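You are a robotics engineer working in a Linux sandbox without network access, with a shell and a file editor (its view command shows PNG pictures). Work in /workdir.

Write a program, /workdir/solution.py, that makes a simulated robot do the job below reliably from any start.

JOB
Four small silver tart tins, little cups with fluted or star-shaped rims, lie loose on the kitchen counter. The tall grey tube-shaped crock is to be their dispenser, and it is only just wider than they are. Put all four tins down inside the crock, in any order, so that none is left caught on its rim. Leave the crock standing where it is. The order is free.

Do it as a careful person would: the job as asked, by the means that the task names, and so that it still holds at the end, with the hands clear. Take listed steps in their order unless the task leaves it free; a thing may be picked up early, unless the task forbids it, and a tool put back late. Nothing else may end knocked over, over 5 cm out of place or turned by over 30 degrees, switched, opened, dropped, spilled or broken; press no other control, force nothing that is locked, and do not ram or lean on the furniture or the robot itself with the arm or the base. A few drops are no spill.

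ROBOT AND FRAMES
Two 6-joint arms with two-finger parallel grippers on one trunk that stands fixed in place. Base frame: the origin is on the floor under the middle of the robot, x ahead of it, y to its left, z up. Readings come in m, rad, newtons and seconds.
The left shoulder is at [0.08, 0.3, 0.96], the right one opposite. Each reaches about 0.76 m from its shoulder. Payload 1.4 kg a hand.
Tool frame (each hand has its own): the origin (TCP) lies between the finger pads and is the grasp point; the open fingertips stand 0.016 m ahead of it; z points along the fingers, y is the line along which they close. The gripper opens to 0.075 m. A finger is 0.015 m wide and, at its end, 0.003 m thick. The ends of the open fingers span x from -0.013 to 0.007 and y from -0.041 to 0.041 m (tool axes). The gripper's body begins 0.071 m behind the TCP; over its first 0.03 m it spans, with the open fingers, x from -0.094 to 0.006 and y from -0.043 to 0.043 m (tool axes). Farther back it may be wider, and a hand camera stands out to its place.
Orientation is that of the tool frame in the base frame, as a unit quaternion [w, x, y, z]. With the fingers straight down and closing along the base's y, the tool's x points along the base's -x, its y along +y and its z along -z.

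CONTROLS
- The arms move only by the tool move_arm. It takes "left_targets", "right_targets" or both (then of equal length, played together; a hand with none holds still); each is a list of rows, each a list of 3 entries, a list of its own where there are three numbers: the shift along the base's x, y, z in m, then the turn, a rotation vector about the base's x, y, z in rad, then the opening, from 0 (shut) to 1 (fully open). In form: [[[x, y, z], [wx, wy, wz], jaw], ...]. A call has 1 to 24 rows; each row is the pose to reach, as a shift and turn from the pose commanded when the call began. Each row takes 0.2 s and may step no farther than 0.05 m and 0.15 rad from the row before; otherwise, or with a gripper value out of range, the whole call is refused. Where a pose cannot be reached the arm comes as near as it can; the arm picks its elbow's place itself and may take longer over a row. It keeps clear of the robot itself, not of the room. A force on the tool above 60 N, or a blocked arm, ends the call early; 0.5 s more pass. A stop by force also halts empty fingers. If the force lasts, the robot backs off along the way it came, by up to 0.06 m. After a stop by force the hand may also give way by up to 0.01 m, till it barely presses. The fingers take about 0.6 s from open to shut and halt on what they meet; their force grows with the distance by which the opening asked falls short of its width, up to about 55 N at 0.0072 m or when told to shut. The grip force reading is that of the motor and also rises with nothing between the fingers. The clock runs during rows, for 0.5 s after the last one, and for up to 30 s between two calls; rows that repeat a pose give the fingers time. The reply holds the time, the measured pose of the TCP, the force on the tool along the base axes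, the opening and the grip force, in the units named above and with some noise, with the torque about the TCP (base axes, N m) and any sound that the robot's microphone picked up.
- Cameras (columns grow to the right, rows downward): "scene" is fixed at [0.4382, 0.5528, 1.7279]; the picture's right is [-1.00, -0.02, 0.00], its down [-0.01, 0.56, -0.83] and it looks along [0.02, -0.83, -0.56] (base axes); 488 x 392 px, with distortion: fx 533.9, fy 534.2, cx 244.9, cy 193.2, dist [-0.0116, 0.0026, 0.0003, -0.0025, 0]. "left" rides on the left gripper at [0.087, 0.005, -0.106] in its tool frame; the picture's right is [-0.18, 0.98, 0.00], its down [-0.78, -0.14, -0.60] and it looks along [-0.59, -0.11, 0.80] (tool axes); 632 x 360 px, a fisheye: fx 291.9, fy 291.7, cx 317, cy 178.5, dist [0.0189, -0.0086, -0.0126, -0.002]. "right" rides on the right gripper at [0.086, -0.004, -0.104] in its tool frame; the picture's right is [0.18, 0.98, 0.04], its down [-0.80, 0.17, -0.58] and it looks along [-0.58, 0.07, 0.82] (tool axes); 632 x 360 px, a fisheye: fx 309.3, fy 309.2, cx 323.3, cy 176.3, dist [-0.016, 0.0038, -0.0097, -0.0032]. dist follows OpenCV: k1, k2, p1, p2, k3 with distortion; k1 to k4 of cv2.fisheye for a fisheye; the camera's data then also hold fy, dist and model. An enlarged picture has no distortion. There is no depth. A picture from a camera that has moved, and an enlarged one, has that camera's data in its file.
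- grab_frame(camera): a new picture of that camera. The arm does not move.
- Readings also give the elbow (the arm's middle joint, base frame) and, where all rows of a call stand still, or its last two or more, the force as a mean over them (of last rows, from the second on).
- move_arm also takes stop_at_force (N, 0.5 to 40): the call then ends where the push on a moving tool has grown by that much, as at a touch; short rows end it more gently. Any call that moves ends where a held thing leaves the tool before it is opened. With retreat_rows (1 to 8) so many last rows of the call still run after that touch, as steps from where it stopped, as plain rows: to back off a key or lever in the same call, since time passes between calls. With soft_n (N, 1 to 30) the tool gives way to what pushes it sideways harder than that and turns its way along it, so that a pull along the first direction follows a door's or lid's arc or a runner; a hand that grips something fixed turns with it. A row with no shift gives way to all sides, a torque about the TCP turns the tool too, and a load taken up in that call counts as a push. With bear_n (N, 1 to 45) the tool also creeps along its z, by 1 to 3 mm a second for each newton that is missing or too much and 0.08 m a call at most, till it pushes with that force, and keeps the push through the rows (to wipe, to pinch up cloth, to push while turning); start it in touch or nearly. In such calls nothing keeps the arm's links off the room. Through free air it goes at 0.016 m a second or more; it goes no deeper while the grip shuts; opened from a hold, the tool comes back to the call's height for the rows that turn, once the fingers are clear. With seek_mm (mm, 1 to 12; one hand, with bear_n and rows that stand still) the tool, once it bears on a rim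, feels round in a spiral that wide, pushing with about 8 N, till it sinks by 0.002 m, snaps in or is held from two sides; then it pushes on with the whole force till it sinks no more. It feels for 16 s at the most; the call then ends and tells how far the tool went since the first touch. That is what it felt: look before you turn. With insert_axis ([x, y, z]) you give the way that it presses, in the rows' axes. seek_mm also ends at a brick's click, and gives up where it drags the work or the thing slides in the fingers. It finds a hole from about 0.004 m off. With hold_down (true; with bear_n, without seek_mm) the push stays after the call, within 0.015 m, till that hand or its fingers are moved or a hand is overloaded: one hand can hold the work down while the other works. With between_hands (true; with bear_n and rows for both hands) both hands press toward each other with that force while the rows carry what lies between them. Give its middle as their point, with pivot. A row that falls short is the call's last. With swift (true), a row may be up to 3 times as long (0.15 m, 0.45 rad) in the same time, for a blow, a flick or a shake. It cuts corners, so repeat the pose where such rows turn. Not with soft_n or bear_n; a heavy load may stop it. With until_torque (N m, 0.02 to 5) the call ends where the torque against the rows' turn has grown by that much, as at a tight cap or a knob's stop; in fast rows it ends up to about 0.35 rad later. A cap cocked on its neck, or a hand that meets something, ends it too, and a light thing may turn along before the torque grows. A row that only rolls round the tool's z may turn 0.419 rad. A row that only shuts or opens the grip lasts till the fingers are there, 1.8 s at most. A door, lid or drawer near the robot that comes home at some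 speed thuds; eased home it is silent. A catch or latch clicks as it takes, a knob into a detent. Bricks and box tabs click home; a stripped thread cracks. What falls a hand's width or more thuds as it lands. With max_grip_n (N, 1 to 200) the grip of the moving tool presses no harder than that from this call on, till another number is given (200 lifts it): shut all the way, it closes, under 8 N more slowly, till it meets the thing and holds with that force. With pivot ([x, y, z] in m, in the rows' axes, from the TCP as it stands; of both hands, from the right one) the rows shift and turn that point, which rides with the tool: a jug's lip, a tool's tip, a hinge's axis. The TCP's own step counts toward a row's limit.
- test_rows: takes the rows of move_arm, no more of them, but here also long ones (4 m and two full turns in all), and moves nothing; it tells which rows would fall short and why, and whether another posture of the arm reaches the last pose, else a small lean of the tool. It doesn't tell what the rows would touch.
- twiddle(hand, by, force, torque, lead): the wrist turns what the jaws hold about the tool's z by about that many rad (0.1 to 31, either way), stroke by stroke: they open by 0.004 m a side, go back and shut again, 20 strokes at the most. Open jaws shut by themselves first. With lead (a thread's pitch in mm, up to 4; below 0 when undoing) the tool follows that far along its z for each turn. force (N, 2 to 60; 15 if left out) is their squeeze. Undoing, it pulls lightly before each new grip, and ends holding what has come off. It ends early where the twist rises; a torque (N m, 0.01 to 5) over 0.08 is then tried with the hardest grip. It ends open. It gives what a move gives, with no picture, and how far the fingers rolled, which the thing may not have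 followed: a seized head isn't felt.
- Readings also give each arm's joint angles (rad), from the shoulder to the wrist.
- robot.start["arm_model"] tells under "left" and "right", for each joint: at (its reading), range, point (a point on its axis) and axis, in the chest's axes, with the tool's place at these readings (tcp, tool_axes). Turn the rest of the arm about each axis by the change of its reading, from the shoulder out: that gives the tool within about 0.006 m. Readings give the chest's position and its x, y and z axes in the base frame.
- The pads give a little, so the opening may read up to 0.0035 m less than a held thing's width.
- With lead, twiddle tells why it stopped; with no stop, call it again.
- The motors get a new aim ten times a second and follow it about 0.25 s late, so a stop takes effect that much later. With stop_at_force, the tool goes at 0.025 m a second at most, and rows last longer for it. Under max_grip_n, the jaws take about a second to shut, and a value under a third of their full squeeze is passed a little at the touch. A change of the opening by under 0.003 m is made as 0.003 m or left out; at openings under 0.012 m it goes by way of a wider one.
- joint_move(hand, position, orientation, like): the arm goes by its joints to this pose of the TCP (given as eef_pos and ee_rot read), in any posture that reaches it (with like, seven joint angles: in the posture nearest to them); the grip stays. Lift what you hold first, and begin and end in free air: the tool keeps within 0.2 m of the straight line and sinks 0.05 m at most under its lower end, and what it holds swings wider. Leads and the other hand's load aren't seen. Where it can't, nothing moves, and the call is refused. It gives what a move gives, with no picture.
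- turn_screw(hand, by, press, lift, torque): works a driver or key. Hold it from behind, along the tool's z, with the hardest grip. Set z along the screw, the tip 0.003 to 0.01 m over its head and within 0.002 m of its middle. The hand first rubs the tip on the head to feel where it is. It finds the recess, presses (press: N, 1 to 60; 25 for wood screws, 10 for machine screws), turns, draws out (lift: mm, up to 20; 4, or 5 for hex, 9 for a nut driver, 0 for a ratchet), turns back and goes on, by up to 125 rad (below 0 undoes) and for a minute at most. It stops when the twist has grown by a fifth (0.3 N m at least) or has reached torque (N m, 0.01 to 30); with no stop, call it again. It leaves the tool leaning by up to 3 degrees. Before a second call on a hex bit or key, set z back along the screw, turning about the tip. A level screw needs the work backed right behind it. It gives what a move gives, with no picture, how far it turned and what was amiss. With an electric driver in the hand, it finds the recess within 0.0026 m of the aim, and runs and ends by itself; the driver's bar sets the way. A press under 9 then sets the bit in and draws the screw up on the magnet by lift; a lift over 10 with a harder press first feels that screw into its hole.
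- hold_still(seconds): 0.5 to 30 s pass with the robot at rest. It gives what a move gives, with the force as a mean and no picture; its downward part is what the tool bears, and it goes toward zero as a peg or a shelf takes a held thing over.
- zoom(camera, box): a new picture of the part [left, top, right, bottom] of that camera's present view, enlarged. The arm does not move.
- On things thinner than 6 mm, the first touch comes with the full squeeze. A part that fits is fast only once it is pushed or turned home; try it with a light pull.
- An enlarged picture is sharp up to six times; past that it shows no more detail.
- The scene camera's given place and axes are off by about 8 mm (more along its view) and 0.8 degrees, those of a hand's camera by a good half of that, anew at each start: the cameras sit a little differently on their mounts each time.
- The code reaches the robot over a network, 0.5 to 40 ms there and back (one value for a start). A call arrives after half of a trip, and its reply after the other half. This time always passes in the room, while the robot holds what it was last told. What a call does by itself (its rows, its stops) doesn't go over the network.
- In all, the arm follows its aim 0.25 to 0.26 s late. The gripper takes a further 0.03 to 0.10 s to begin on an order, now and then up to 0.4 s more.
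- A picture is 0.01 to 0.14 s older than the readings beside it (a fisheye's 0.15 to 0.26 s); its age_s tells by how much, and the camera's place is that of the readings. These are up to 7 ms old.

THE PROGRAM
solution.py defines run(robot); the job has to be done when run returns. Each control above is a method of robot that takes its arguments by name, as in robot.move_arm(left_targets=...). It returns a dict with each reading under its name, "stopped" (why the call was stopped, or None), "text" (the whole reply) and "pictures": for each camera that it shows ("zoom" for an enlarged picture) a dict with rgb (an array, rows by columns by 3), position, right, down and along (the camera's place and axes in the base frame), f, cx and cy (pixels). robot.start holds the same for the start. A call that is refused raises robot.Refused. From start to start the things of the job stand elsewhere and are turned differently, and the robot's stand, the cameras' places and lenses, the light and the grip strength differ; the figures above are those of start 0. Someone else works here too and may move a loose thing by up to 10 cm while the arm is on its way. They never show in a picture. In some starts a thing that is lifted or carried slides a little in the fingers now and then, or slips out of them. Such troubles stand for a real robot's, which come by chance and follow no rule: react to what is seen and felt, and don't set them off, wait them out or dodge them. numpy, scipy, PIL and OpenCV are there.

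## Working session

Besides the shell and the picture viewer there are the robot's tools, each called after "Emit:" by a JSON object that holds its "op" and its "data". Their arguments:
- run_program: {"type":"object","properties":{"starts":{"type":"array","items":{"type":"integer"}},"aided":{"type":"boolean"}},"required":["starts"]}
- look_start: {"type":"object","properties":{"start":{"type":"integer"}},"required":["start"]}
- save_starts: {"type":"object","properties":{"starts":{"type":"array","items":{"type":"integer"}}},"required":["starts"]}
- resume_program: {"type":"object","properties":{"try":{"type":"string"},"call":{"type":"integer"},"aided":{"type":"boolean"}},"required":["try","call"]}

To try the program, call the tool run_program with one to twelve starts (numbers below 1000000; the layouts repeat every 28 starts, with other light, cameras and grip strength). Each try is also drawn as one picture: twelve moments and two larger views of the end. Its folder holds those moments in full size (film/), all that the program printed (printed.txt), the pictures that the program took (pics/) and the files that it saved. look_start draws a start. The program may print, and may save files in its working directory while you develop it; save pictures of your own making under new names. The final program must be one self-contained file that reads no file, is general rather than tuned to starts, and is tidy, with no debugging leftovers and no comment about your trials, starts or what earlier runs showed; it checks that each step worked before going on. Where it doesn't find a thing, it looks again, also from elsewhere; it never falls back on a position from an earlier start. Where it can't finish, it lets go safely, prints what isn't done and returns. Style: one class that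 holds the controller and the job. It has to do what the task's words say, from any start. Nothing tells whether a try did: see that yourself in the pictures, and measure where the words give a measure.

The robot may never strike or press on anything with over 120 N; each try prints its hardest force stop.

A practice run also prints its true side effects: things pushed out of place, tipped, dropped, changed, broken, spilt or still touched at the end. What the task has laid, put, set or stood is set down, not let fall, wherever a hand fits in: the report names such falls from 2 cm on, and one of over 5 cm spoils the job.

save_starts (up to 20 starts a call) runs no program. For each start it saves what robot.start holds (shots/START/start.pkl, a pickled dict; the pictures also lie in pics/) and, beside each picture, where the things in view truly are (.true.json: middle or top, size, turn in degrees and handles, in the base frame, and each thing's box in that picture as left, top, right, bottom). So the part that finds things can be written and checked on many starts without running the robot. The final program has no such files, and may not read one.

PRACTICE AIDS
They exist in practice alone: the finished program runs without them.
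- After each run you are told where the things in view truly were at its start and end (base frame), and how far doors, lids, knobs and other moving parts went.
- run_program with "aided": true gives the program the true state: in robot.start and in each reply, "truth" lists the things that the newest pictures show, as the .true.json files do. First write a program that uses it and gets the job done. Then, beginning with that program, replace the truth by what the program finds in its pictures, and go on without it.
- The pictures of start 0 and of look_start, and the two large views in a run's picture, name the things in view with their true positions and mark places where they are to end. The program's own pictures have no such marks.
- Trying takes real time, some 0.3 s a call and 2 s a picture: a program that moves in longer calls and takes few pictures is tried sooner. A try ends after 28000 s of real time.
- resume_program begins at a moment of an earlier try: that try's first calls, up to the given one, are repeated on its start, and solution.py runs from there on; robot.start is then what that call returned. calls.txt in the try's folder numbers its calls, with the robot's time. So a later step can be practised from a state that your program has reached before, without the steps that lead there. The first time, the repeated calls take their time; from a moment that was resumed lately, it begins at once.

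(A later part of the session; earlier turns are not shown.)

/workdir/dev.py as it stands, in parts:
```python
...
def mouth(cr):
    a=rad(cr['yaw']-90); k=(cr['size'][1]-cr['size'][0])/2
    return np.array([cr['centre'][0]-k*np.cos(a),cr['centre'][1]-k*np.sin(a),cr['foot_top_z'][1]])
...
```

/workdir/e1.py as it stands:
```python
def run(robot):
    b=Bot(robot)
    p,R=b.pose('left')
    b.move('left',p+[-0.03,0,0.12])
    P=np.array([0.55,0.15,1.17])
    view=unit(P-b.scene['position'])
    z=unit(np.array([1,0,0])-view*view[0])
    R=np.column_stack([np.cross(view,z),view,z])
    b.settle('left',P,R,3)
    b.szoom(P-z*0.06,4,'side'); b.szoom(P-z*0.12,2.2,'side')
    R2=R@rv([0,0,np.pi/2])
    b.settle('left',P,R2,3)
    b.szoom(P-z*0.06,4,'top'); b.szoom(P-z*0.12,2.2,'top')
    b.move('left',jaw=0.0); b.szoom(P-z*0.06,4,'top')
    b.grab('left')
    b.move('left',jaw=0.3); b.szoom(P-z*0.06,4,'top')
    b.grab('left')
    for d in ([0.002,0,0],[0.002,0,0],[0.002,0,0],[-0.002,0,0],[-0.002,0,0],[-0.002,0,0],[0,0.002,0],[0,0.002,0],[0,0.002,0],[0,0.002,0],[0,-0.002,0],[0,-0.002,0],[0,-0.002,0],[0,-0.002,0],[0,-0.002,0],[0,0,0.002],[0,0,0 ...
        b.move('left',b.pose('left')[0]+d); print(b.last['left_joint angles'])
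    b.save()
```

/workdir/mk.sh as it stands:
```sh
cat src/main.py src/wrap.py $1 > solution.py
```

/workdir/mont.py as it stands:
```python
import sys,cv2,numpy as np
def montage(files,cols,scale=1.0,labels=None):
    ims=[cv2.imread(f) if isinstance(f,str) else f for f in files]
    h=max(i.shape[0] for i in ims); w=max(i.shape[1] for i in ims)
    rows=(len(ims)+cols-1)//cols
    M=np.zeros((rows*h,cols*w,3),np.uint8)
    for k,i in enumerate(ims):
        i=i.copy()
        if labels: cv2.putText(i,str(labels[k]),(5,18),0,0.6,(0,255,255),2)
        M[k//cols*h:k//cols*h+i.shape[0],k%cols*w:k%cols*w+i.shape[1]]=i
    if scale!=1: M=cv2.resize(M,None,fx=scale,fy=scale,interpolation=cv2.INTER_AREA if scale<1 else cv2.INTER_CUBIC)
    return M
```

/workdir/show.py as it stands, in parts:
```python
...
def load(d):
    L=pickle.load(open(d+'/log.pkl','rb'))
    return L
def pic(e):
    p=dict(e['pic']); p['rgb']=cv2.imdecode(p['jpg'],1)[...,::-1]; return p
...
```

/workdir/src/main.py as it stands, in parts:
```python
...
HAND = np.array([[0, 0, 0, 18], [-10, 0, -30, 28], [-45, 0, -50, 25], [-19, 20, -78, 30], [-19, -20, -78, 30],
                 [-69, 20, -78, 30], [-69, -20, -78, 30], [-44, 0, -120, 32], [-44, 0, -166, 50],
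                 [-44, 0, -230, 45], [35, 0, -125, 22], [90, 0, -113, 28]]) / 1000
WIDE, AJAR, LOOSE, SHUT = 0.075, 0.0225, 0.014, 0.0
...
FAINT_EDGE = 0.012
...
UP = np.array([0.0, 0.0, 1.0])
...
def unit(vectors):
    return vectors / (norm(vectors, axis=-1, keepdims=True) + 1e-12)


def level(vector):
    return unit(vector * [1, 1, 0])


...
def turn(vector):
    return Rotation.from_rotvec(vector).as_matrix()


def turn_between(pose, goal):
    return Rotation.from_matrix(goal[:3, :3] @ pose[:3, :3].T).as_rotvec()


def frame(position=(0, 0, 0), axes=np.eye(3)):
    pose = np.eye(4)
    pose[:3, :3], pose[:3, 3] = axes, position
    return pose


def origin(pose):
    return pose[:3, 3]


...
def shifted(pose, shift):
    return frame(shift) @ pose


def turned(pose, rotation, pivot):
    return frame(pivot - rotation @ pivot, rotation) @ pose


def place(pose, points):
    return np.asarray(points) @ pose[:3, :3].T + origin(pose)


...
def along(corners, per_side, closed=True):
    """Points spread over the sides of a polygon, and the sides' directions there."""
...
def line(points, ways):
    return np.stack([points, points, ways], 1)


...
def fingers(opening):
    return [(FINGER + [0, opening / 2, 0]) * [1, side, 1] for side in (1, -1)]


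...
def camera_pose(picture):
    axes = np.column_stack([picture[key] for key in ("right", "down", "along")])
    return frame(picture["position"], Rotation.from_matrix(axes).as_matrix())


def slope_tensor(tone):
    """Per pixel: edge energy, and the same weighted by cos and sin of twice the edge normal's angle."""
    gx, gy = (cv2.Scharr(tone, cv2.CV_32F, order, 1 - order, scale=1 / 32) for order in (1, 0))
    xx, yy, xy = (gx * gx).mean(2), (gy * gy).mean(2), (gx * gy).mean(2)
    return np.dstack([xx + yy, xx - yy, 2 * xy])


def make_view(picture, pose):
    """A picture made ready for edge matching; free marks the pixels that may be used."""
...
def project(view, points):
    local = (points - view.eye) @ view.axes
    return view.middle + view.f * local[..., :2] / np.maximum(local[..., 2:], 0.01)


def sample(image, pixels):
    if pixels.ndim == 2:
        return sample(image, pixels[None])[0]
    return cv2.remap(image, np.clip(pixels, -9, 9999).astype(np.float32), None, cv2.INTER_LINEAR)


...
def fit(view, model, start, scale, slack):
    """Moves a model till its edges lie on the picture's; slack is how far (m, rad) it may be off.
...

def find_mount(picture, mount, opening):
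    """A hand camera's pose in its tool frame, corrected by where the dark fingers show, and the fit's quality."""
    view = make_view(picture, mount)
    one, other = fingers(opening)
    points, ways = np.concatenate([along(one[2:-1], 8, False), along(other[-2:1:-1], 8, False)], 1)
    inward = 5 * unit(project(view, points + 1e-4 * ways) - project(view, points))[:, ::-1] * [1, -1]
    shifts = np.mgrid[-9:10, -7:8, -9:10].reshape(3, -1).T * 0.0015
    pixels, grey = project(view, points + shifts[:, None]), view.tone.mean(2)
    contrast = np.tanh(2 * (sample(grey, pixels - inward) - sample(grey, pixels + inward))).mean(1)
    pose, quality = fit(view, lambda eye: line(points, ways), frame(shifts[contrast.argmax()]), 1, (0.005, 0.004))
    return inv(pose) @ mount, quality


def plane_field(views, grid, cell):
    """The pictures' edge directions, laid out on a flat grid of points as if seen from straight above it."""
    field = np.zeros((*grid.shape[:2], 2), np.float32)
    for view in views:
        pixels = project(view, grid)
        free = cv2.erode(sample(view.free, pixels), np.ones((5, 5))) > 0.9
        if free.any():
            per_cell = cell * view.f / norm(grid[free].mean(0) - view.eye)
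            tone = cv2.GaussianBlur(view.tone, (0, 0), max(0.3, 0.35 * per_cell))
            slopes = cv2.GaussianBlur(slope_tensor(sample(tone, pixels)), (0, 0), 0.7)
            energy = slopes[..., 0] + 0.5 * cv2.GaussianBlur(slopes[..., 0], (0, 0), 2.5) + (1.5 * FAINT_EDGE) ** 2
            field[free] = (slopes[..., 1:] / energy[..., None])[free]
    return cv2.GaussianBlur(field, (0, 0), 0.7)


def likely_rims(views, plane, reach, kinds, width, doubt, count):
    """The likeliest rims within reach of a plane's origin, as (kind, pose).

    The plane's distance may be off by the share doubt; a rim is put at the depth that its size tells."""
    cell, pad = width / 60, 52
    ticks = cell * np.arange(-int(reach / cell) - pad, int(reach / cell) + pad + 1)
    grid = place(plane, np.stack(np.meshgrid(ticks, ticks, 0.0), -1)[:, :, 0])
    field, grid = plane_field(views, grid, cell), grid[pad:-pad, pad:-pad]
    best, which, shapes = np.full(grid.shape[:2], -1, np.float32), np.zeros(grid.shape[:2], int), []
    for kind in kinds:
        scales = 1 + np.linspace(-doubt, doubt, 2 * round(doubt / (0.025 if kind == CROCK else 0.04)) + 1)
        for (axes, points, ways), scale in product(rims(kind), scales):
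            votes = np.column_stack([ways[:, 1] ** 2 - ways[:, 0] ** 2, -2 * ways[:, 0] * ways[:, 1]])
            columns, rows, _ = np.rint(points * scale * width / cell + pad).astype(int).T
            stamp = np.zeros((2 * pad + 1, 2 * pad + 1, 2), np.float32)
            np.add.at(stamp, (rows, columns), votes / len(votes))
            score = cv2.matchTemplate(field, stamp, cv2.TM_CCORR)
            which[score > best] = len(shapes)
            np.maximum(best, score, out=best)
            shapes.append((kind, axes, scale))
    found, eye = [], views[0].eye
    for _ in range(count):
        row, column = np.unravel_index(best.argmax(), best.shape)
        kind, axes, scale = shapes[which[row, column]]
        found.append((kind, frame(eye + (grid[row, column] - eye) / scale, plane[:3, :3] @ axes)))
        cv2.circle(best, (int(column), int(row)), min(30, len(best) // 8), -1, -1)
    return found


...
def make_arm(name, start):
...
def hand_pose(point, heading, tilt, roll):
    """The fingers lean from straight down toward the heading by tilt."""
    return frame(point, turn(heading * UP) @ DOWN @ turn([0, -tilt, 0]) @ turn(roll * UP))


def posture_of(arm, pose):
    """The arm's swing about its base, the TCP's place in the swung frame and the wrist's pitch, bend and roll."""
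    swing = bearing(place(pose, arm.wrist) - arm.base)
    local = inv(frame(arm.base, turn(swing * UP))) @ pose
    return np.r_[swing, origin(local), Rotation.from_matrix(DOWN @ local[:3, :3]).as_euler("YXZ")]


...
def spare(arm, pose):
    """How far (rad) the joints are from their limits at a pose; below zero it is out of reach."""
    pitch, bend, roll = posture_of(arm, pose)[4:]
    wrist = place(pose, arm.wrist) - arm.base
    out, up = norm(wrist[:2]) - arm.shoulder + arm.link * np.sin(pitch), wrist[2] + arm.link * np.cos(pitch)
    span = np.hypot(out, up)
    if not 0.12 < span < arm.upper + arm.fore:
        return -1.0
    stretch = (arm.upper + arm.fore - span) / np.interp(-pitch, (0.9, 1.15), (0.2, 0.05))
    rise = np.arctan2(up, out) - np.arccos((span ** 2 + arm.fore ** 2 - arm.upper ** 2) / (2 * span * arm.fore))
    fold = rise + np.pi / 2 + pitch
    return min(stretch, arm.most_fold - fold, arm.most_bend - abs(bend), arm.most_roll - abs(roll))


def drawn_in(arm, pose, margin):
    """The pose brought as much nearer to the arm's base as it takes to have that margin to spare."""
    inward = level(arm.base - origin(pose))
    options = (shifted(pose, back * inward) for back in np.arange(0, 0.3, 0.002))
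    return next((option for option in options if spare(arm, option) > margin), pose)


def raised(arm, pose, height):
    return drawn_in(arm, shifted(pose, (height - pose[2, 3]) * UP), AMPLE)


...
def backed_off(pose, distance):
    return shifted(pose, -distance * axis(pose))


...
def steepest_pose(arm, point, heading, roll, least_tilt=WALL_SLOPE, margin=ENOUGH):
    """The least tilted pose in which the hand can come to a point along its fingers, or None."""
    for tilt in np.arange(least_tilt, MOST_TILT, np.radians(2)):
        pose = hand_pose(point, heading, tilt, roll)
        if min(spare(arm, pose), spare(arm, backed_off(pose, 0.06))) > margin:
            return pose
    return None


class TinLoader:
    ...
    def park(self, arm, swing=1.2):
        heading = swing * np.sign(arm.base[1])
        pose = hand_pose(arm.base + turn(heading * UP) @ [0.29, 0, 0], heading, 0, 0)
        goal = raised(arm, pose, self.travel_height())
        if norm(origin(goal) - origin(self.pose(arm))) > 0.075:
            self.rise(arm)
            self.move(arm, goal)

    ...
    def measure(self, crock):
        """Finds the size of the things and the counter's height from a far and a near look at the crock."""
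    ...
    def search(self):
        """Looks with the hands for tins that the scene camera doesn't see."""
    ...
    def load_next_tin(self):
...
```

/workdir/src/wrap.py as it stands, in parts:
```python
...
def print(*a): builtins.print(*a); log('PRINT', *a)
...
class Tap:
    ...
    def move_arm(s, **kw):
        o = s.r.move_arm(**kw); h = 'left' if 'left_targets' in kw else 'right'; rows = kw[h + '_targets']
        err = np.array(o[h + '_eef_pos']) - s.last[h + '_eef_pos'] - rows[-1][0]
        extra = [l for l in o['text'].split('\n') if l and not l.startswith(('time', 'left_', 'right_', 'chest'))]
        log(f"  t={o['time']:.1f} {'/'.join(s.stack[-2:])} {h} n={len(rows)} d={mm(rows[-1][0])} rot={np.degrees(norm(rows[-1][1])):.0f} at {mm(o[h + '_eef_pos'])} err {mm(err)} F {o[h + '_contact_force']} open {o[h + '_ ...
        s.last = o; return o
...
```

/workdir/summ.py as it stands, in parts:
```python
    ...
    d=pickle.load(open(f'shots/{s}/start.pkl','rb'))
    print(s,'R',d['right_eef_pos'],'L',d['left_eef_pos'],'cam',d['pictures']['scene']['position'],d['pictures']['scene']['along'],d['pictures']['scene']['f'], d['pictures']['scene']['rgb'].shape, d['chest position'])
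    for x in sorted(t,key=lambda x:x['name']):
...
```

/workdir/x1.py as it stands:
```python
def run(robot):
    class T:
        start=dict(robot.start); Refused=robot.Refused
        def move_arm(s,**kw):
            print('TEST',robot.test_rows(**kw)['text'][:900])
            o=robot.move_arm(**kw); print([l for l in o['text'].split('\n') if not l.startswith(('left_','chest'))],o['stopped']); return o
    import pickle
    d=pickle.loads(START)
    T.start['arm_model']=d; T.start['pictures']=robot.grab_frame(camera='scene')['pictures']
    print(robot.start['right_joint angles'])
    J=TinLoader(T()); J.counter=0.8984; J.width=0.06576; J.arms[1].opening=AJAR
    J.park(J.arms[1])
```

View /workdir/v/z.jpg

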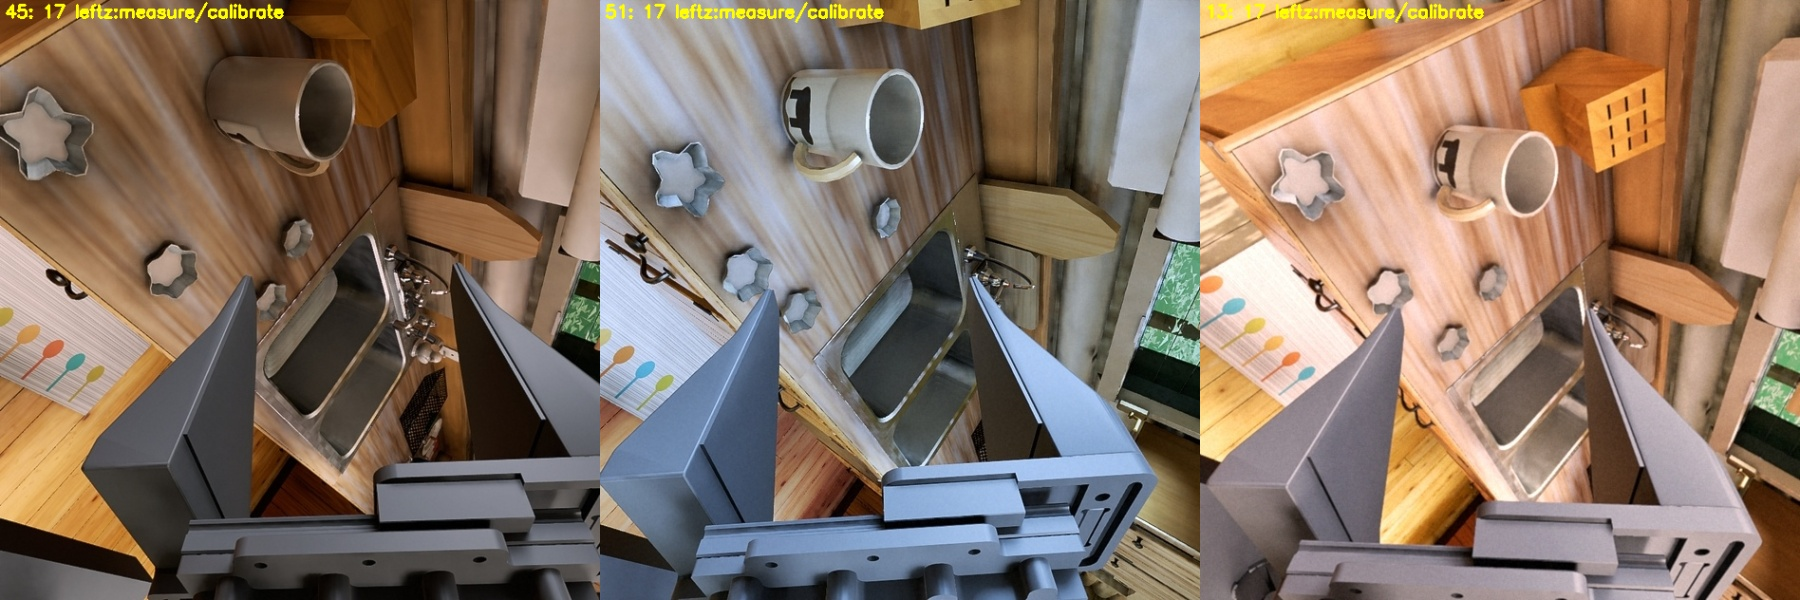

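```bash
cd /workdir && python3 - <<'E'
s=open('src/main.py').read()
a=s.index('def drawn_in'); b=s.index('def raised')
s=s[:a]+'''def drawn_in(arm, pose, margin):
    """The pose brought as much nearer to the arm's base, and tilted, as it takes to have that margin to spare."""
    inward = level(arm.base - origin(pose))
    options = (shifted(turned(pose, turn(3 * back * np.cross(UP, inward)), origin(pose)), back * inward)
               for back in np.arange(0, 0.2, 0.002))
    return next((option for option in options if spare(arm, option) > margin), pose)


'''+s[b:]
a=s.index('def find_mount'); b=s.index('def plane_field')
s=s[:a]+'''def edge_directions(tone):
    """Per pixel: cos and sin of twice the edge normal's angle, weighted by how well the edge stands out."""
    slopes = cv2.GaussianBlur(slope_tensor(tone), (0, 0), 0.7)
    energy = slopes[..., 0] + 0.5 * cv2.GaussianBlur(slopes[..., 0], (0, 0), 2.5) + (1.5 * FAINT_EDGE) ** 2
    return slopes[..., 1:] / energy[..., None]


def direction_votes(ways):
    return np.column_stack([ways[:, 1] ** 2 - ways[:, 0] ** 2, -2 * ways[:, 0] * ways[:, 1]]) / len(ways)


def find_mount(picture, mount, opening):
    """A hand camera's pose in its tool frame, corrected by where the fingers show, and the fit's quality."""
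    view = make_view(picture, mount)
    points, ways = np.concatenate([along(finger[2:-1], 8, False) for finger in fingers(opening)], 1)
    votes = direction_votes(unit(project(view, points + 1e-4 * ways) - project(view, points)))
    shifts = np.mgrid[-12:13, -10:11, -12:13].reshape(3, -1).T * 0.0015
    field = cv2.GaussianBlur(edge_directions(view.tone), (0, 0), 2)
    score = (sample(field, project(view, points + shifts[:, None])) * votes).sum((1, 2))
    fits = []
    for _ in range(8):
        shift = shifts[score.argmax()]
        score[norm(shifts - shift, axis=1) < 0.004] = -1
        fits.append(fit(view, lambda eye: line(points, ways), frame(shift), 1, (0.005, 0.004)))
    pose, quality = max(fits, key=lambda result: result[1])
    return inv(pose) @ mount, quality


'''+s[b:]
s=s.replace('''            slopes = cv2.GaussianBlur(slope_tensor(sample(tone, pixels)), (0, 0), 0.7)
            energy = slopes[..., 0] + 0.5 * cv2.GaussianBlur(slopes[..., 0], (0, 0), 2.5) + (1.5 * FAINT_EDGE) ** 2
            field[free] = (slopes[..., 1:] / energy[..., None])[free]
''','''            field[free] = edge_directions(sample(tone, pixels))[free]
''')
s=s.replace('''            votes = np.column_stack([ways[:, 1] ** 2 - ways[:, 0] ** 2, -2 * ways[:, 0] * ways[:, 1]])
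''','').replace("votes / len(votes))","direction_votes(ways))")
s=s.replace("pose = hand_pose(arm.base + turn(heading * UP) @ [0.29, 0, 0], heading, 0, 0)","pose = hand_pose(arm.base + turn(heading * UP) @ [0.33, 0, 0], heading, 0.2, 0)")
open('src/main.py','w').write(s)
w=open('src/wrap.py').read()
w=w.replace("('time', 'left_', 'right_', 'chest')","('time', 'left_', 'right_', 'chest', 'left joints', 'right joints')")
open('src/wrap.py','w').write(w)
E
cat > tmount.py <<'E'
import glob,time
from show import *
np.set_printoptions(suppress=True,precision=2,linewidth=200)
for d in sorted(sum([glob.glob('runs/'+a) for a in sys.argv[1:]],[])):
    L=load(d)
    for h in('left','right'):
        R=[];t0=time.time()
        for i,e in enumerate(L):
            if e['tag'].startswith(h+'z'):
                st=e['state']; w,x,y,z=st[h+'_ee_rot']; T=frame(st[h+'_eef_pos'],Rotation.from_quat([x,y,z,w]).as_matrix())
                if st[h+'_opening']<0.06: continue
                p=pic(e); M=inv(T)@camera_pose(p); m,q=find_mount(p,M,st[h+'_opening'])
                R.append('%d q%.2f %s'%(i,q,np.round(1000*(origin(m)-origin(M))).astype(int)))
        print(d[5:],h,' | '.join(R[:6]),'%.1f'%((time.time()-t0)/max(1,len(R))))
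E
python3 tmount.py '008_*' '010_*'
```

```text
008_start1 left 103 q0.87 [-5  2  3] | 104 q0.87 [-5  2  3] 0.2
008_start1 right 17 q0.80 [-7  2  5] | 18 q0.80 [-7  2  5] | 19 q0.83 [-7  2  5] | 20 q0.76 [-7  2  5] 0.1
008_start2 left 17 q0.85 [ 7  1 -6] | 18 q0.84 [ 7  1 -6] | 19 q0.84 [ 7  1 -6] | 20 q0.89 [ 7  1 -6] 0.1
008_start2 right 54 q0.87 [-1  1 -6] | 55 q0.87 [-1  1 -5] 0.1
008_start5 left 120 q0.88 [ 2 -1 -1] | 121 q0.88 [ 2 -1 -1] | 122 q0.89 [ 2 -1 -1] 0.1
008_start5 right 17 q0.81 [-2 -2  2] | 18 q0.81 [-2 -2  2] | 19 q0.82 [-3 -2  3] | 20 q0.86 [-2 -2  3] 0.1
010_start13 left 17 q0.78 [ 2  3 -5] | 35 q0.75 [ 2  3 -5] | 53 q0.73 [ 2  3 -5] | 54 q0.74 [ 2  3 -5] | 55 q0.82 [ 1  2 -5] | 73 q0.86 [ 2  3 -5] 0.1
010_start13 right  0.0
010_start28 left  0.0
010_start28 right 17 q0.90 [-1 -3  4] | 18 q0.89 [-2 -3  3] | 19 q0.89 [-1 -4  4] | 20 q0.88 [-1 -3  4] 0.1
010_start34 left 17 q0.84 [  5   1 -12] | 18 q0.86 [  5   1 -12] | 19 q0.82 [  5   1 -12] | 20 q0.89 [  4   0 -12] 0.1
010_start34 right  0.0
010_start45 left 17 q0.79 [ 3 -5 -7] | 35 q0.80 [ 3 -5 -7] | 53 q0.82 [ 3 -5 -7] | 71 q0.80 [ 3 -5 -7] | 89 q0.80 [ 3 -5 -7] | 107 q0.80 [ 3 -5 -7] 0.1
010_start45 right  0.0
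010_start48 left 17 q0.88 [-2 -1  2] | 18 q0.90 [-2 -1  2] | 19 q0.91 [-2 -1  2] | 20 q0.85 [-2 -2  2] 0.1
010_start48 right  0.0
010_start51 left 17 q0.81 [ 6  2 -8] | 35 q0.81 [ 6  2 -8] | 53 q0.82 [ 6  2 -8] | 71 q0.82 [ 6  2 -8] | 89 q0.80 [ 6  2 -8] | 107 q0.79 [ 6  2 -8] 0.1
010_start51 right  0.0
```

```bash
cd /workdir && cat > tmock.py <<'E'
import sys,json,pickle,time
sys.path.insert(0,'src')
import main
from main import *
from dev import mouth
deg=np.degrees
main.find_askew=lambda *a:None
main.cover=lambda *a:None
main.likely_rims=lambda *a:[]
class Mock:
    Refused=ValueError
    def __init__(s,d): s.start=d; s.st=dict(d); s.rec=[]
    def move_arm(s,**kw):
        h='left' if 'left_targets' in kw else 'right'; arm=J.arms[h=='right']; P=J.pose(arm); prev=P
        for sh,ro,jaw in kw[h+'_targets']:
            Q=frame(origin(P)+sh,turn(ro)@P[:3,:3])
            assert norm(origin(Q)-origin(prev))<0.05 and norm(turn_between(prev,Q))<0.15,(norm(origin(Q)-origin(prev)),norm(turn_between(prev,Q)))
            prev=Q; c=place(Q,HAND[:,:3]); low=c[:,2]-HAND[:,3]
            near=norm(c[:,:2]-M[:2],axis=1)<0.12
            s.rec.append((spare(arm,Q),low[near].min(initial=9)-M[2],low.min()-Z0,sys._getframe(3).f_code.co_name))
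            s.st['time']+=0.2
        assert len(kw[h+'_targets'])<=24
        s.st['time']+=0.5
        s.st[h+'_eef_pos']=origin(Q); s.st[h+'_ee_rot']=np.roll(Rotation.from_matrix(Q[:3,:3]).as_quat(),1); s.st[h+'_opening']=max(0.003,jaw*WIDE); s.st['stopped']=None
        return dict(s.st)
class Job(TinLoader):
    def look(s,arm): arm.mount=np.eye(4)
    def locate(s,*a): pass
for s in map(int,sys.argv[1:]) if sys.argv[1:] else range(28):
    t=json.load(open(f'shots/{s}/pics/000_scene.true.json'))['things']
    d=pickle.load(open(f'shots/{s}/start.pkl','rb'))
    cr=[x for x in t if 'crock' in x['name']][0]; M=mouth(cr); Z0=cr['foot_top_z'][0]
    R=Mock(d); J=Job(R); t0=time.time()
    for a in J.arms: J.park(a)
    J.crock=SimpleNamespace(kind=0,pose=frame(M))
    J.measure(J.crock)
    J.width=cr['size'][2]/2.085; J.counter=Z0
    J.tins=[SimpleNamespace(kind=6,pose=frame(x['centre'][:2]+[x['foot_top_z'][1]])) for x in t if x['name']=='tart tin']
    while J.tins: J.load_next_tin()
    tt=R.st['time']; J.search()
    for a in J.arms: J.park(a)
    out={}
    for sp,cl,low,n in R.rec: out[n]=np.minimum(out.get(n,9),[sp,cl,low])
    print('%2d'%s,' '.join('%s %.2f/%s'%(n[:6],v[0],'%.0f'%(v[1]*1000) if v[1]<1 else '-') for n,v in out.items()),'t %.0f cpu %.1f'%(tt,time.time()-t0))
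E
python3 tmock.py
```

```text
 0 rise 0.13/- park 0.13/- travel 0.12/55 close_ 0.08/-5 pick 0.07/- delive 0.15/-5 t 104 cpu 1.0
 1 rise -0.06/- park -0.04/52 travel 0.06/54 close_ 0.09/-5 pick 0.07/- delive 0.06/-5 t 120 cpu 1.9
 2 rise 0.13/- park 0.07/49 travel 0.12/51 close_ 0.09/-3 pick 0.22/- delive 0.06/-3 t 108 cpu 1.8
 3 rise -0.06/- park -0.05/51 travel 0.06/52 close_ 0.09/-4 pick 0.12/- delive 0.04/-4 t 114 cpu 2.0
 4 rise 0.13/- park 0.11/44 travel 0.11/52 close_ 0.08/-4 pick 0.07/- delive 0.10/-4 t 108 cpu 1.9
 5 rise -0.06/- park -0.04/- travel 0.12/45 close_ 0.07/-3 pick 0.07/- delive 0.13/-3 t 104 cpu 2.0
 6 rise -0.06/- park -0.05/- travel 0.08/52 close_ 0.09/-4 pick 0.06/- delive 0.09/-4 t 106 cpu 2.0
 7 rise 0.13/- park 0.13/55 travel 0.14/55 close_ 0.19/-5 pick 0.48/- delive 0.13/-5 t 108 cpu 1.7
 8 rise -0.06/- park -0.04/44 travel 0.05/51 close_ 0.07/-4 pick 0.07/- delive 0.06/-4 t 114 cpu 2.0
 9 rise 0.13/- park 0.13/- travel 0.12/47 close_ 0.08/-3 pick 0.07/- delive 0.11/-3 t 101 cpu 1.8
10 rise 0.13/- park 0.11/45 travel 0.11/51 close_ 0.07/-3 pick 0.07/- delive 0.09/-3 t 110 cpu 1.9
11 rise -0.06/- park -0.04/50 travel 0.07/50 close_ 0.07/-3 pick 0.07/- delive 0.08/-3 t 103 cpu 1.9
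12 rise 0.13/- park 0.13/- travel 0.13/45 close_ 0.07/-2 pick 0.07/- delive 0.12/-2 t 98 cpu 1.8
13 rise -0.07/- park -0.05/46 travel 0.12/44 close_ 0.08/-3 pick 0.06/- delive 0.11/-3 t 111 cpu 2.0
14 rise 0.13/- park 0.06/53 travel 0.06/53 close_ 0.08/-5 pick 0.07/- delive 0.04/-5 t 106 cpu 2.0
15 rise 0.13/- park 0.06/48 travel 0.07/54 close_ 0.08/-5 pick 0.07/- delive 0.05/-5 t 109 cpu 1.9
16 rise 0.13/- park 0.09/45 travel 0.09/56 close_ 0.07/-3 pick 0.07/- delive 0.08/-3 t 109 cpu 1.8
17 rise 0.13/- park 0.13/- travel 0.07/52 close_ 0.07/-4 pick 0.07/- delive 0.08/-4 t 102 cpu 1.9
18 rise -0.05/- park -0.04/49 travel 0.09/49 close_ 0.10/-3 pick 0.13/- delive 0.10/-3 t 104 cpu 1.9
19 rise 0.13/- park 0.13/48 travel 0.12/48 close_ 0.09/-3 pick 0.13/- delive 0.09/-3 t 108 cpu 1.9
20 rise 0.13/57 park 0.13/49 travel 0.12/49 close_ 0.06/-3 pick 0.06/- delive 0.12/-3 t 116 cpu 1.9
21 rise -0.07/- park -0.06/52 travel 0.05/51 close_ 0.09/-4 pick 0.07/- delive 0.06/-4 t 115 cpu 2.0
22 rise -0.07/- park -0.05/48 travel 0.07/54 close_ 0.11/-5 pick 0.14/- delive 0.05/-5 t 109 cpu 1.9
23 rise 0.13/- park 0.09/41 travel 0.09/53 close_ 0.08/-4 pick 0.07/- delive 0.09/-4 t 109 cpu 1.9
24 rise -0.06/- park -0.04/- travel 0.07/50 close_ 0.10/-3 pick 0.11/- delive 0.08/-3 t 103 cpu 1.9
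25 rise 0.13/- park 0.06/49 travel 0.07/54 close_ 0.10/-5 pick 0.14/- delive 0.05/-5 t 110 cpu 1.8
26 rise -0.06/- park -0.04/52 travel 0.06/54 close_ 0.14/-5 pick 0.13/- delive 0.07/-5 t 113 cpu 2.0
27 rise 0.13/- park 0.07/56 travel 0.12/56 close_ 0.12/-4 pick 0.33/- delive 0.07/-4 t 114 cpu 1.7
```

```bash
cd /workdir && python3 - <<'E'
import pickle
for s in (1,3,5,13):
    d=pickle.load(open(f'shots/{s}/start.pkl','rb')); print(s,d['left_eef_pos'],d['left_joint angles'],d['right_eef_pos'],d['right_joint angles'])
s=open('src/main.py').read()
def rep(a,b,n=1):
    global s
    assert s.count(a)==n,(a,s.count(a))
    s=s.replace(a,b)
rep('''    """How far (rad) the joints are from their limits at a pose; below zero it is out of reach."""
    pitch, bend, roll = posture_of(arm, pose)[4:]
''','''    """How far (rad) the arm is from full stretch and the wrist from full fold; below zero it is out of reach."""
    pitch = posture_of(arm, pose)[4]
''')
rep('''    fold = rise + np.pi / 2 + pitch
    return min(stretch, arm.most_fold - fold, arm.most_bend - abs(bend), arm.most_roll - abs(roll))
''','''    return min(stretch, arm.most_fold - rise - np.pi / 2 - pitch)
''')
rep('''        if min(spare(arm, pose), spare(arm, backed_off(pose, 0.06))) > margin:
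''','''        bend, roll = np.abs(posture_of(arm, pose)[5:])
        if min(spare(arm, pose), spare(arm, backed_off(pose, 0.06)), arm.most_bend - bend, arm.most_roll - roll) > margin:
''')
open('src/main.py','w').write(s)
E
python3 tmock.py 1 3 5 13 && sh mk.sh
```

```text
1 [0.3943, 0.3009, 0.8906] [-0.005, 0.461, 0.0, 1.614, 1.077, 1.566, -0.005] [0.3065, -0.2976, 0.8846] [0.005, 0.136, 0.0, 2.066, 0.934, 1.564, -0.005]
3 [0.3954, 0.3009, 0.8856] [-0.005, 0.466, 0.0, 1.627, 1.056, 1.564, -0.005] [0.298, -0.2418, 0.8841] [0.202, 0.133, 0.0, 2.073, 0.934, 1.566, 0.19]
5 [0.3965, 0.2994, 0.8846] [0.005, 0.466, 0.0, 1.628, 1.047, 1.578, -0.005] [0.3057, -0.2997, 0.8843] [-0.002, 0.138, 0.0, 2.066, 0.935, 1.564, -0.003]
13 [0.3979, 0.2992, 0.8849] [0.007, 0.466, 0.0, 1.628, 1.044, 1.578, -0.003] [0.3028, -0.2999, 0.8843] [-0.002, 0.14, 0.0, 2.068, 0.944, 1.566, -0.005]
 1 rise -0.06/- park -0.04/54 travel 0.11/50 close_ 0.03/-5 pick 0.07/- delive 0.11/-5 t 160 cpu 2.3
 3 rise -0.06/- park -0.05/48 travel 0.12/51 close_ 0.02/-4 pick 0.12/- delive 0.12/-4 t 136 cpu 2.5
 5 rise -0.06/- park -0.04/- travel 0.12/41 close_ 0.12/-98 pick 0.06/-98 delive 0.11/-2 t 168 cpu 2.4
13 rise -0.07/- park -0.05/43 travel 0.12/39 close_ 0.15/-3 pick 0.11/- delive 0.12/-3 t 131 cpu 2.4
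```

Emit:
{"op": "run_program", "data": {"starts": [28,34,45,48,51,13], "aided": true}}

```text
start 28: the program ran to its end; ended at 263 s after 239 calls; force stops 0; side effects: none; picture: runs/011_start28/film.png
truly, at the start (base frame, m): tart tin middle [0.415, -0.522, 0.864], turned -24.0 degrees; utensil crock middle [0.563, -0.426, 0.923], turned 160.0 degrees; tart tin middle [0.492, -0.553, 0.864], turned -46.0 degrees; tart tin middle [0.647, -0.311, 0.864], turned -81.0 degrees; tart tin middle [0.477, -0.345, 0.864], turned 145.0 degrees; drinking water tap middle [0.469, -0.852, 0.906], turned to -0.0 degrees (shut 0.0, open 50.0); faucet spout middle [0.376, -0.954, 0.922], turned to 0.0 degrees (shut 0.0, open 92.0); hot tap middle [0.446, -0.948, 0.901], turned to 0.0 degrees (shut 0.0, open 70.0)
truly, at the end (base frame, m): utensil crock middle [0.563, -0.425, 0.923], turned 160.0 degrees; tart tin middle [0.554, -0.447, 0.898], turned -82.0 degrees; drinking water tap middle [0.469, -0.852, 0.906], turned to -0.0 degrees (shut 0.0, open 50.0)
truly, parts that move: drinking water tap turns from 0 (shut) to 50 (open) degrees: -0 at the start, -0 to -0 on the way, -0 at the end; faucet spout turns from 0 (shut) to 92 (open) degrees: 0 at the start, 0 to 0 on the way, 0 at the end; hot tap turns from 0 (shut) to 70 (open) degrees: 0 at the start, 0 to 0 on the way, 0 at the end; paper towel roll turns from 0 (shut) to 360 (open) degrees: -0 at the start, -0 to -0 on the way, -0 at the end; candle drawer slides from 0 (shut) to 339 (open) mm: 0 at the start, 0 to 0 on the way, 0 at the end
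Trouble at 62 s: the tin isn't where it was
Trouble at 147 s: the tin isn't where it was
Trouble at 177 s: the tin isn't where it was
All four tins are down inside the crock.
time 254 cpu 87 pics 145

start 34: the program ran to its end; ended at 353 s after 412 calls; force stops 0; side effects: utensil crock was pushed out of place; picture: runs/011_start34/film.png
truly, at the start (base frame, m): tart tin middle [0.587, -0.096, 0.883], turned 81.0 degrees; utensil crock middle [0.626, 0.154, 0.945], turned -134.0 degrees; tart tin middle [0.694, -0.093, 0.883], turned -99.0 degrees; tart tin middle [0.422, 0.242, 0.883], turned 115.0 degrees; tart tin middle [0.525, 0.014, 0.883], turned -12.0 degrees; candle drawer middle [0.574, 0.076, 0.752], slid to 0.0 (shut 0.0, open 0.348)
truly, at the end (base frame, m): tart tin middle [0.584, -0.098, 0.883], turned 88.0 degrees; utensil crock middle [0.777, 0.141, 0.945], turned -125.0 degrees; tart tin middle [0.694, -0.093, 0.883], turned -99.0 degrees; tart tin middle [0.79, 0.129, 0.891], turned 112.0 degrees; tart tin middle [0.791, 0.129, 0.901], turned 44.0 degrees
truly, parts that move: candle drawer slides from 0 (shut) to 348 (open) mm: 0 at the start, 0 to 0 on the way, 0 at the end; paper towel roll turns from 0 (shut) to 360 (open) degrees: -0 at the start, -0 to -0 on the way, -0 at the end; drinking water tap turns from 0 (shut) to 50 (open) degrees: -0 at the start, -0 to -0 on the way, -0 at the end
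Trouble at 157 s: the crock is out of reach
Trouble at 182 s: no tin is within reach
Trouble at 182 s: no tin is within reach
Trouble at 182 s: no tin is within reach
Trouble at 182 s: no tin is within reach
Trouble at 182 s: no tin is within reach
Trouble at 182 s: no tin is within reach
Trouble at 182 s: no tin is within reach
Trouble at 182 s: no tin is within reach
Trouble at 182 s: no tin is within reach
Trouble at 182 s: no tin is within reach
Trouble at 182 s: no tin is within reach
Trouble at 182 s: no tin is within reach
Trouble at 182 s: no tin is within reach
Trouble at 182 s: no tin is within reach
Trouble at 182 s: no tin is within reach
Trouble at 182 s: no tin is within reach
Trouble at 182 s: no tin is within reach
Not done: 2 of 4 tins were seen to go into the crock; the rest could not be put in.
time 182 cpu 197 pics 342

start 45: the program ran to its end; ended at 542 s after 458 calls; force stops 0; side effects: none; picture: runs/011_start45/film.png
truly, at the start (base frame, m): tart tin middle [0.577, -0.149, 0.86], turned -168.0 degrees; utensil crock middle [0.663, 0.103, 0.919], turned 3.0 degrees; tart tin middle [0.667, -0.092, 0.86], turned -169.0 degrees; tart tin middle [0.463, 0.188, 0.86], turned -9.0 degrees; tart tin middle [0.481, 0.011, 0.86], turned 63.0 degrees; candle drawer middle [0.59, 0.045, 0.733], slid to 0.0 (shut 0.0, open 0.334)
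truly, at the end (base frame, m): tart tin middle [0.661, 0.127, 0.889], turned -130.0 degrees; utensil crock middle [0.663, 0.103, 0.919], turned 3.0 degrees; tart tin middle [0.667, -0.092, 0.86], turned -169.0 degrees; tart tin middle [0.657, 0.129, 0.88], turned 16.0 degrees; tart tin middle [0.662, 0.126, 0.867], turned 113.0 degrees
truly, parts that move: candle drawer slides from 0 (shut) to 334 (open) mm: 0 at the start, 0 to 0 on the way, 0 at the end; paper towel roll turns from 0 (shut) to 360 (open) degrees: 0 at the start, 0 to 0 on the way, 0 at the end; drinking water tap turns from 0 (shut) to 50 (open) degrees: -0 at the start, -0 to -0 on the way, -0 at the end
Trouble at 135 s: the tin isn't where it was
Trouble at 160 s: the tin isn't where it was
Trouble at 185 s: the tin isn't where it was
Trouble at 210 s: the tin isn't where it was
Trouble at 235 s: the tin isn't where it was
Trouble at 260 s: the tin isn't where it was
Trouble at 286 s: the tin isn't where it was
Trouble at 311 s: the tin isn't where it was
Trouble at 336 s: the tin isn't where it was
Trouble at 362 s: the tin isn't where it was
Trouble at 388 s: the tin isn't where it was
Trouble at 412 s: the tin isn't where it was
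Trouble at 437 s: the tin isn't where it was
Trouble at 461 s: the tin isn't where it was
Trouble at 486 s: the tin isn't where it was
Trouble at 510 s: the tin isn't where it was
Trouble at 535 s: the tin isn't where it was
Not done: 3 of 4 tins were seen to go into the crock; the rest could not be put in.
time 542 cpu 213 pics 340

start 48: the program ran to its end; ended at 560 s after 451 calls; force stops 0; side effects: none; picture: runs/011_start48/film.png
truly, at the start (base frame, m): tart tin middle [0.715, -0.064, 0.877], turned -50.0 degrees; utensil crock middle [0.672, 0.111, 0.934], turned -24.0 degrees; tart tin middle [0.781, 0.01, 0.877], turned -53.0 degrees; tart tin middle [0.484, 0.136, 0.877], turned 51.0 degrees; tart tin middle [0.615, -0.091, 0.877], turned 151.0 degrees; candle drawer middle [0.587, 0.08, 0.75], slid to 0.0 (shut 0.0, open 0.34); slotted wooden block middle [0.727, 0.28, 0.961], turned 27.0 degrees
truly, at the end (base frame, m): tart tin middle [0.715, -0.064, 0.877], turned -50.0 degrees; utensil crock middle [0.672, 0.111, 0.934], turned -24.0 degrees; tart tin middle [0.781, 0.01, 0.877], turned -53.0 degrees; tart tin middle [0.675, 0.13, 0.884], turned 29.0 degrees; tart tin middle [0.675, 0.13, 0.893], turned 173.0 degrees
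truly, parts that move: candle drawer slides from 0 (shut) to 340 (open) mm: 0 at the start, 0 to 0 on the way, 0 at the end; paper towel roll turns from 0 (shut) to 360 (open) degrees: 0 at the start, 0 to 0 on the way, 0 at the end; drinking water tap turns from 0 (shut) to 50 (open) degrees: -0 at the start, -0 to -0 on the way, -0 at the end
Trouble at 101 s: the tin isn't where it was
Trouble at 127 s: the tin isn't where it was
Trouble at 154 s: the tin isn't where it was
Trouble at 180 s: the tin isn't where it was
Trouble at 207 s: the tin isn't where it was
Trouble at 233 s: the tin isn't where it was
Trouble at 259 s: the tin isn't where it was
Trouble at 287 s: the tin isn't where it was
Trouble at 313 s: the tin isn't where it was
Trouble at 340 s: the tin isn't where it was
Trouble at 367 s: the tin isn't where it was
Trouble at 394 s: the tin isn't where it was
Trouble at 421 s: the tin isn't where it was
Trouble at 447 s: the tin isn't where it was
Trouble at 473 s: the tin isn't where it was
Trouble at 499 s: the tin isn't where it was
Trouble at 525 s: the tin isn't where it was
Trouble at 552 s: the tin isn't where it was
Not done: 2 of 4 tins were seen to go into the crock; the rest could not be put in.
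time 560 cpu 228 pics 346

start 51: the program ran to its end; ended at 524 s after 428 calls; force stops 0; side effects: none; picture: runs/011_start51/film.png
truly, at the start (base frame, m): tart tin middle [0.51, -0.074, 0.857], turned 25.0 degrees; utensil crock middle [0.633, 0.118, 0.914], turned -73.0 degrees; tart tin middle [0.708, -0.065, 0.857], turned 70.0 degrees; tart tin middle [0.485, 0.145, 0.857], turned 38.0 degrees; tart tin middle [0.479, 0.026, 0.857], turned -78.0 degrees; candle drawer middle [0.623, 0.083, 0.73], slid to 0.0 (shut 0.0, open 0.337); slotted wooden block middle [0.787, 0.222, 0.945], turned -8.0 degrees
truly, at the end (base frame, m): tart tin middle [0.655, 0.121, 0.886], turned 45.0 degrees; utensil crock middle [0.633, 0.118, 0.914], turned -73.0 degrees; tart tin middle [0.708, -0.065, 0.857], turned 70.0 degrees; tart tin middle [0.653, 0.121, 0.864], turned 75.0 degrees; tart tin middle [0.647, 0.126, 0.878], turned -78.0 degrees
truly, parts that move: candle drawer slides from 0 (shut) to 337 (open) mm: 0 at the start, 0 to 0 on the way, 0 at the end; paper towel roll turns from 0 (shut) to 360 (open) degrees: -0 at the start, -0 to -0 on the way, -0 at the end; drinking water tap turns from 0 (shut) to 50 (open) degrees: -0 at the start, -0 to -0 on the way, -0 at the end
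Trouble at 146 s: the tin isn't where it was
Trouble at 172 s: the tin isn't where it was
Trouble at 198 s: no tin is within reach
Trouble at 224 s: the tin isn't where it was
Trouble at 251 s: the tin isn't where it was
Trouble at 278 s: the tin isn't where it was
Trouble at 305 s: no tin is within reach
Trouble at 331 s: the tin isn't where it was
Trouble at 358 s: the tin isn't where it was
Trouble at 385 s: the tin isn't where it was
Trouble at 412 s: the tin isn't where it was
Trouble at 438 s: the tin isn't where it was
Trouble at 465 s: the tin isn't where it was
Trouble at 491 s: the tin isn't where it was
Trouble at 517 s: the tin isn't where it was
Not done: 3 of 4 tins were seen to go into the crock; the rest could not be put in.
time 524 cpu 201 pics 311

start 13: the program ran to its end; ended at 283 s after 214 calls; force stops 0; side effects: none; picture: runs/011_start13/film.png
truly, at the start (base frame, m): tart tin middle [0.512, -0.213, 0.881], turned 135.0 degrees; utensil crock middle [0.65, 0.024, 0.942], turned -83.0 degrees; tart tin middle [0.63, -0.176, 0.881], turned -84.0 degrees; tart tin middle [0.489, 0.116, 0.881], turned -53.0 degrees; tart tin middle [0.484, -0.053, 0.881], turned 131.0 degrees; candle drawer middle [0.623, -0.058, 0.75], slid to 0.0 (shut 0.0, open 0.347)
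truly, at the end (base frame, m): tart tin middle [0.673, 0.029, 0.911], turned 174.0 degrees; utensil crock middle [0.65, 0.024, 0.942], turned -83.0 degrees; tart tin middle [0.667, 0.023, 0.923], turned -61.0 degrees; tart tin middle [0.67, 0.03, 0.888], turned -50.0 degrees; tart tin middle [0.667, 0.034, 0.901], turned 177.0 degrees
truly, parts that move: candle drawer slides from 0 (shut) to 347 (open) mm: 0 at the start, 0 to 0 on the way, 0 at the end; paper towel roll turns from 0 (shut) to 360 (open) degrees: 0 at the start, 0 to 0 on the way, 0 at the end; drinking water tap turns from 0 (shut) to 50 (open) degrees: -0 at the start, -0 to -0 on the way, -0 at the end
Trouble at 188 s: the crock isn't where it was
All four tins are down inside the crock.
time 273 cpu 74 pics 110
```

```bash
cd /workdir && python3 - <<'E'
s=open('src/main.py').read()
def rep(a,b,n=1):
    global s
    assert s.count(a)==n,(a,s.count(a))
    s=s.replace(a,b)
rep('''        bend, roll = np.abs(posture_of(arm, pose)[5:])
        if min(spare(arm, pose), spare(arm, backed_off(pose, 0.06)), arm.most_bend - bend, arm.most_roll - roll) > margin:
''','''        wrist_spare = [arm.most_bend, arm.most_roll] - np.abs(posture_of(arm, pose)[5:])
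        if min(spare(arm, pose), spare(arm, backed_off(pose, 0.06)), *wrist_spare) > margin:
''')
open('src/main.py','w').write(s)
import sys,pickle; sys.path.insert(0,'src')
from main import *
np.set_printoptions(suppress=True,precision=2,linewidth=200)
arm=make_arm('right',pickle.load(open('shots/1/start.pkl','rb')))
R=np.arange(0.2,0.7,0.05); print('   ',R)
for z,roll in ((1.05,0),(1.11,0),(1.11,1.57),(1.2,1.57)):
    print(z,roll)
    for t in (0,15,30,45,60): print('%3d'%t,np.array([spare(arm,hand_pose([arm.base[0]+r,-0.3,z],0,np.radians(t),roll)) for r in R]))
E
grep -n "PICK\|PRINT" runs/011_start34/out.txt | head -8
```

```text
    [0.2  0.25 0.3  0.35 0.4  0.45 0.5  0.55 0.6  0.65]
1.05 0
  0 [-0.06 -0.07 -0.12 -0.25 -1.   -1.   -1.   -1.   -1.   -1.  ]
 15 [ 0.14  0.18  0.19  0.15  0.04 -1.   -1.   -1.   -1.   -1.  ]
 30 [ 0.35  0.43  0.49  0.5   0.39  0.22  0.03 -1.   -1.   -1.  ]
 45 [ 0.56  0.69  0.79  0.84  0.69  0.52  0.34  0.14 -1.   -1.  ]
 60 [0.77 0.96 1.11 1.22 1.29 1.31 1.18 0.82 0.45 0.07]
1.11 0
  0 [-0.32 -0.35 -0.48 -1.   -1.   -1.   -1.   -1.   -1.   -1.  ]
 15 [-0.1  -0.07 -0.09 -0.19 -1.   -1.   -1.   -1.   -1.   -1.  ]
 30 [ 0.14  0.21  0.24  0.24  0.17 -0.05 -1.   -1.   -1.   -1.  ]
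 45 [ 0.38  0.49  0.57  0.58  0.45  0.3   0.13 -1.   -1.   -1.  ]
 60 [ 0.62  0.78  0.9   1.    1.05  1.08  0.81  0.49  0.14 -1.  ]
1.11 1.57
  0 [-0.33 -0.32 -0.36 -0.55 -1.   -1.   -1.   -1.   -1.   -1.  ]
 15 [-0.1  -0.05 -0.02 -0.05 -0.14 -1.   -1.   -1.   -1.   -1.  ]
 30 [ 0.13  0.23  0.3   0.34  0.33  0.2   0.03 -1.   -1.   -1.  ]
 45 [ 0.35  0.51  0.63  0.71  0.65  0.51  0.34  0.16 -1.   -1.  ]
 60 [0.58 0.81 0.97 1.1  1.18 1.22 1.15 0.83 0.48 0.12]
1.2 1.57
  0 [-0.92 -1.   -1.   -1.   -1.   -1.   -1.   -1.   -1.   -1.  ]
 15 [-0.52 -0.53 -1.   -1.   -1.   -1.   -1.   -1.   -1.   -1.  ]
 30 [-0.21 -0.14 -0.1  -0.12 -1.   -1.   -1.   -1.   -1.   -1.  ]
 45 [ 0.07  0.21  0.29  0.35  0.27  0.14  0.   -1.   -1.   -1.  ]
 60 [ 0.35  0.55  0.67  0.77  0.83  0.8   0.55  0.28 -1.   -1.  ]
12:PICK left kind 5 [407, 265, 888] roll 90 tilt 26 heading -6 cost 0.09
42:PICK left kind 6 [513, 31, 888] roll 90 tilt 26 heading -31 cost 0.13
68:PICK left kind 6 [576, -83, 888] roll -90 tilt 26 heading -22 cost 0.30
99:PRINT Trouble at 157 s: the crock is out of reach
113:PRINT Trouble at 182 s: no tin is within reach
115:PRINT Trouble at 182 s: no tin is within reach
117:PRINT Trouble at 182 s: no tin is within reach
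119:PRINT Trouble at 182 s: no tin is within reach
```

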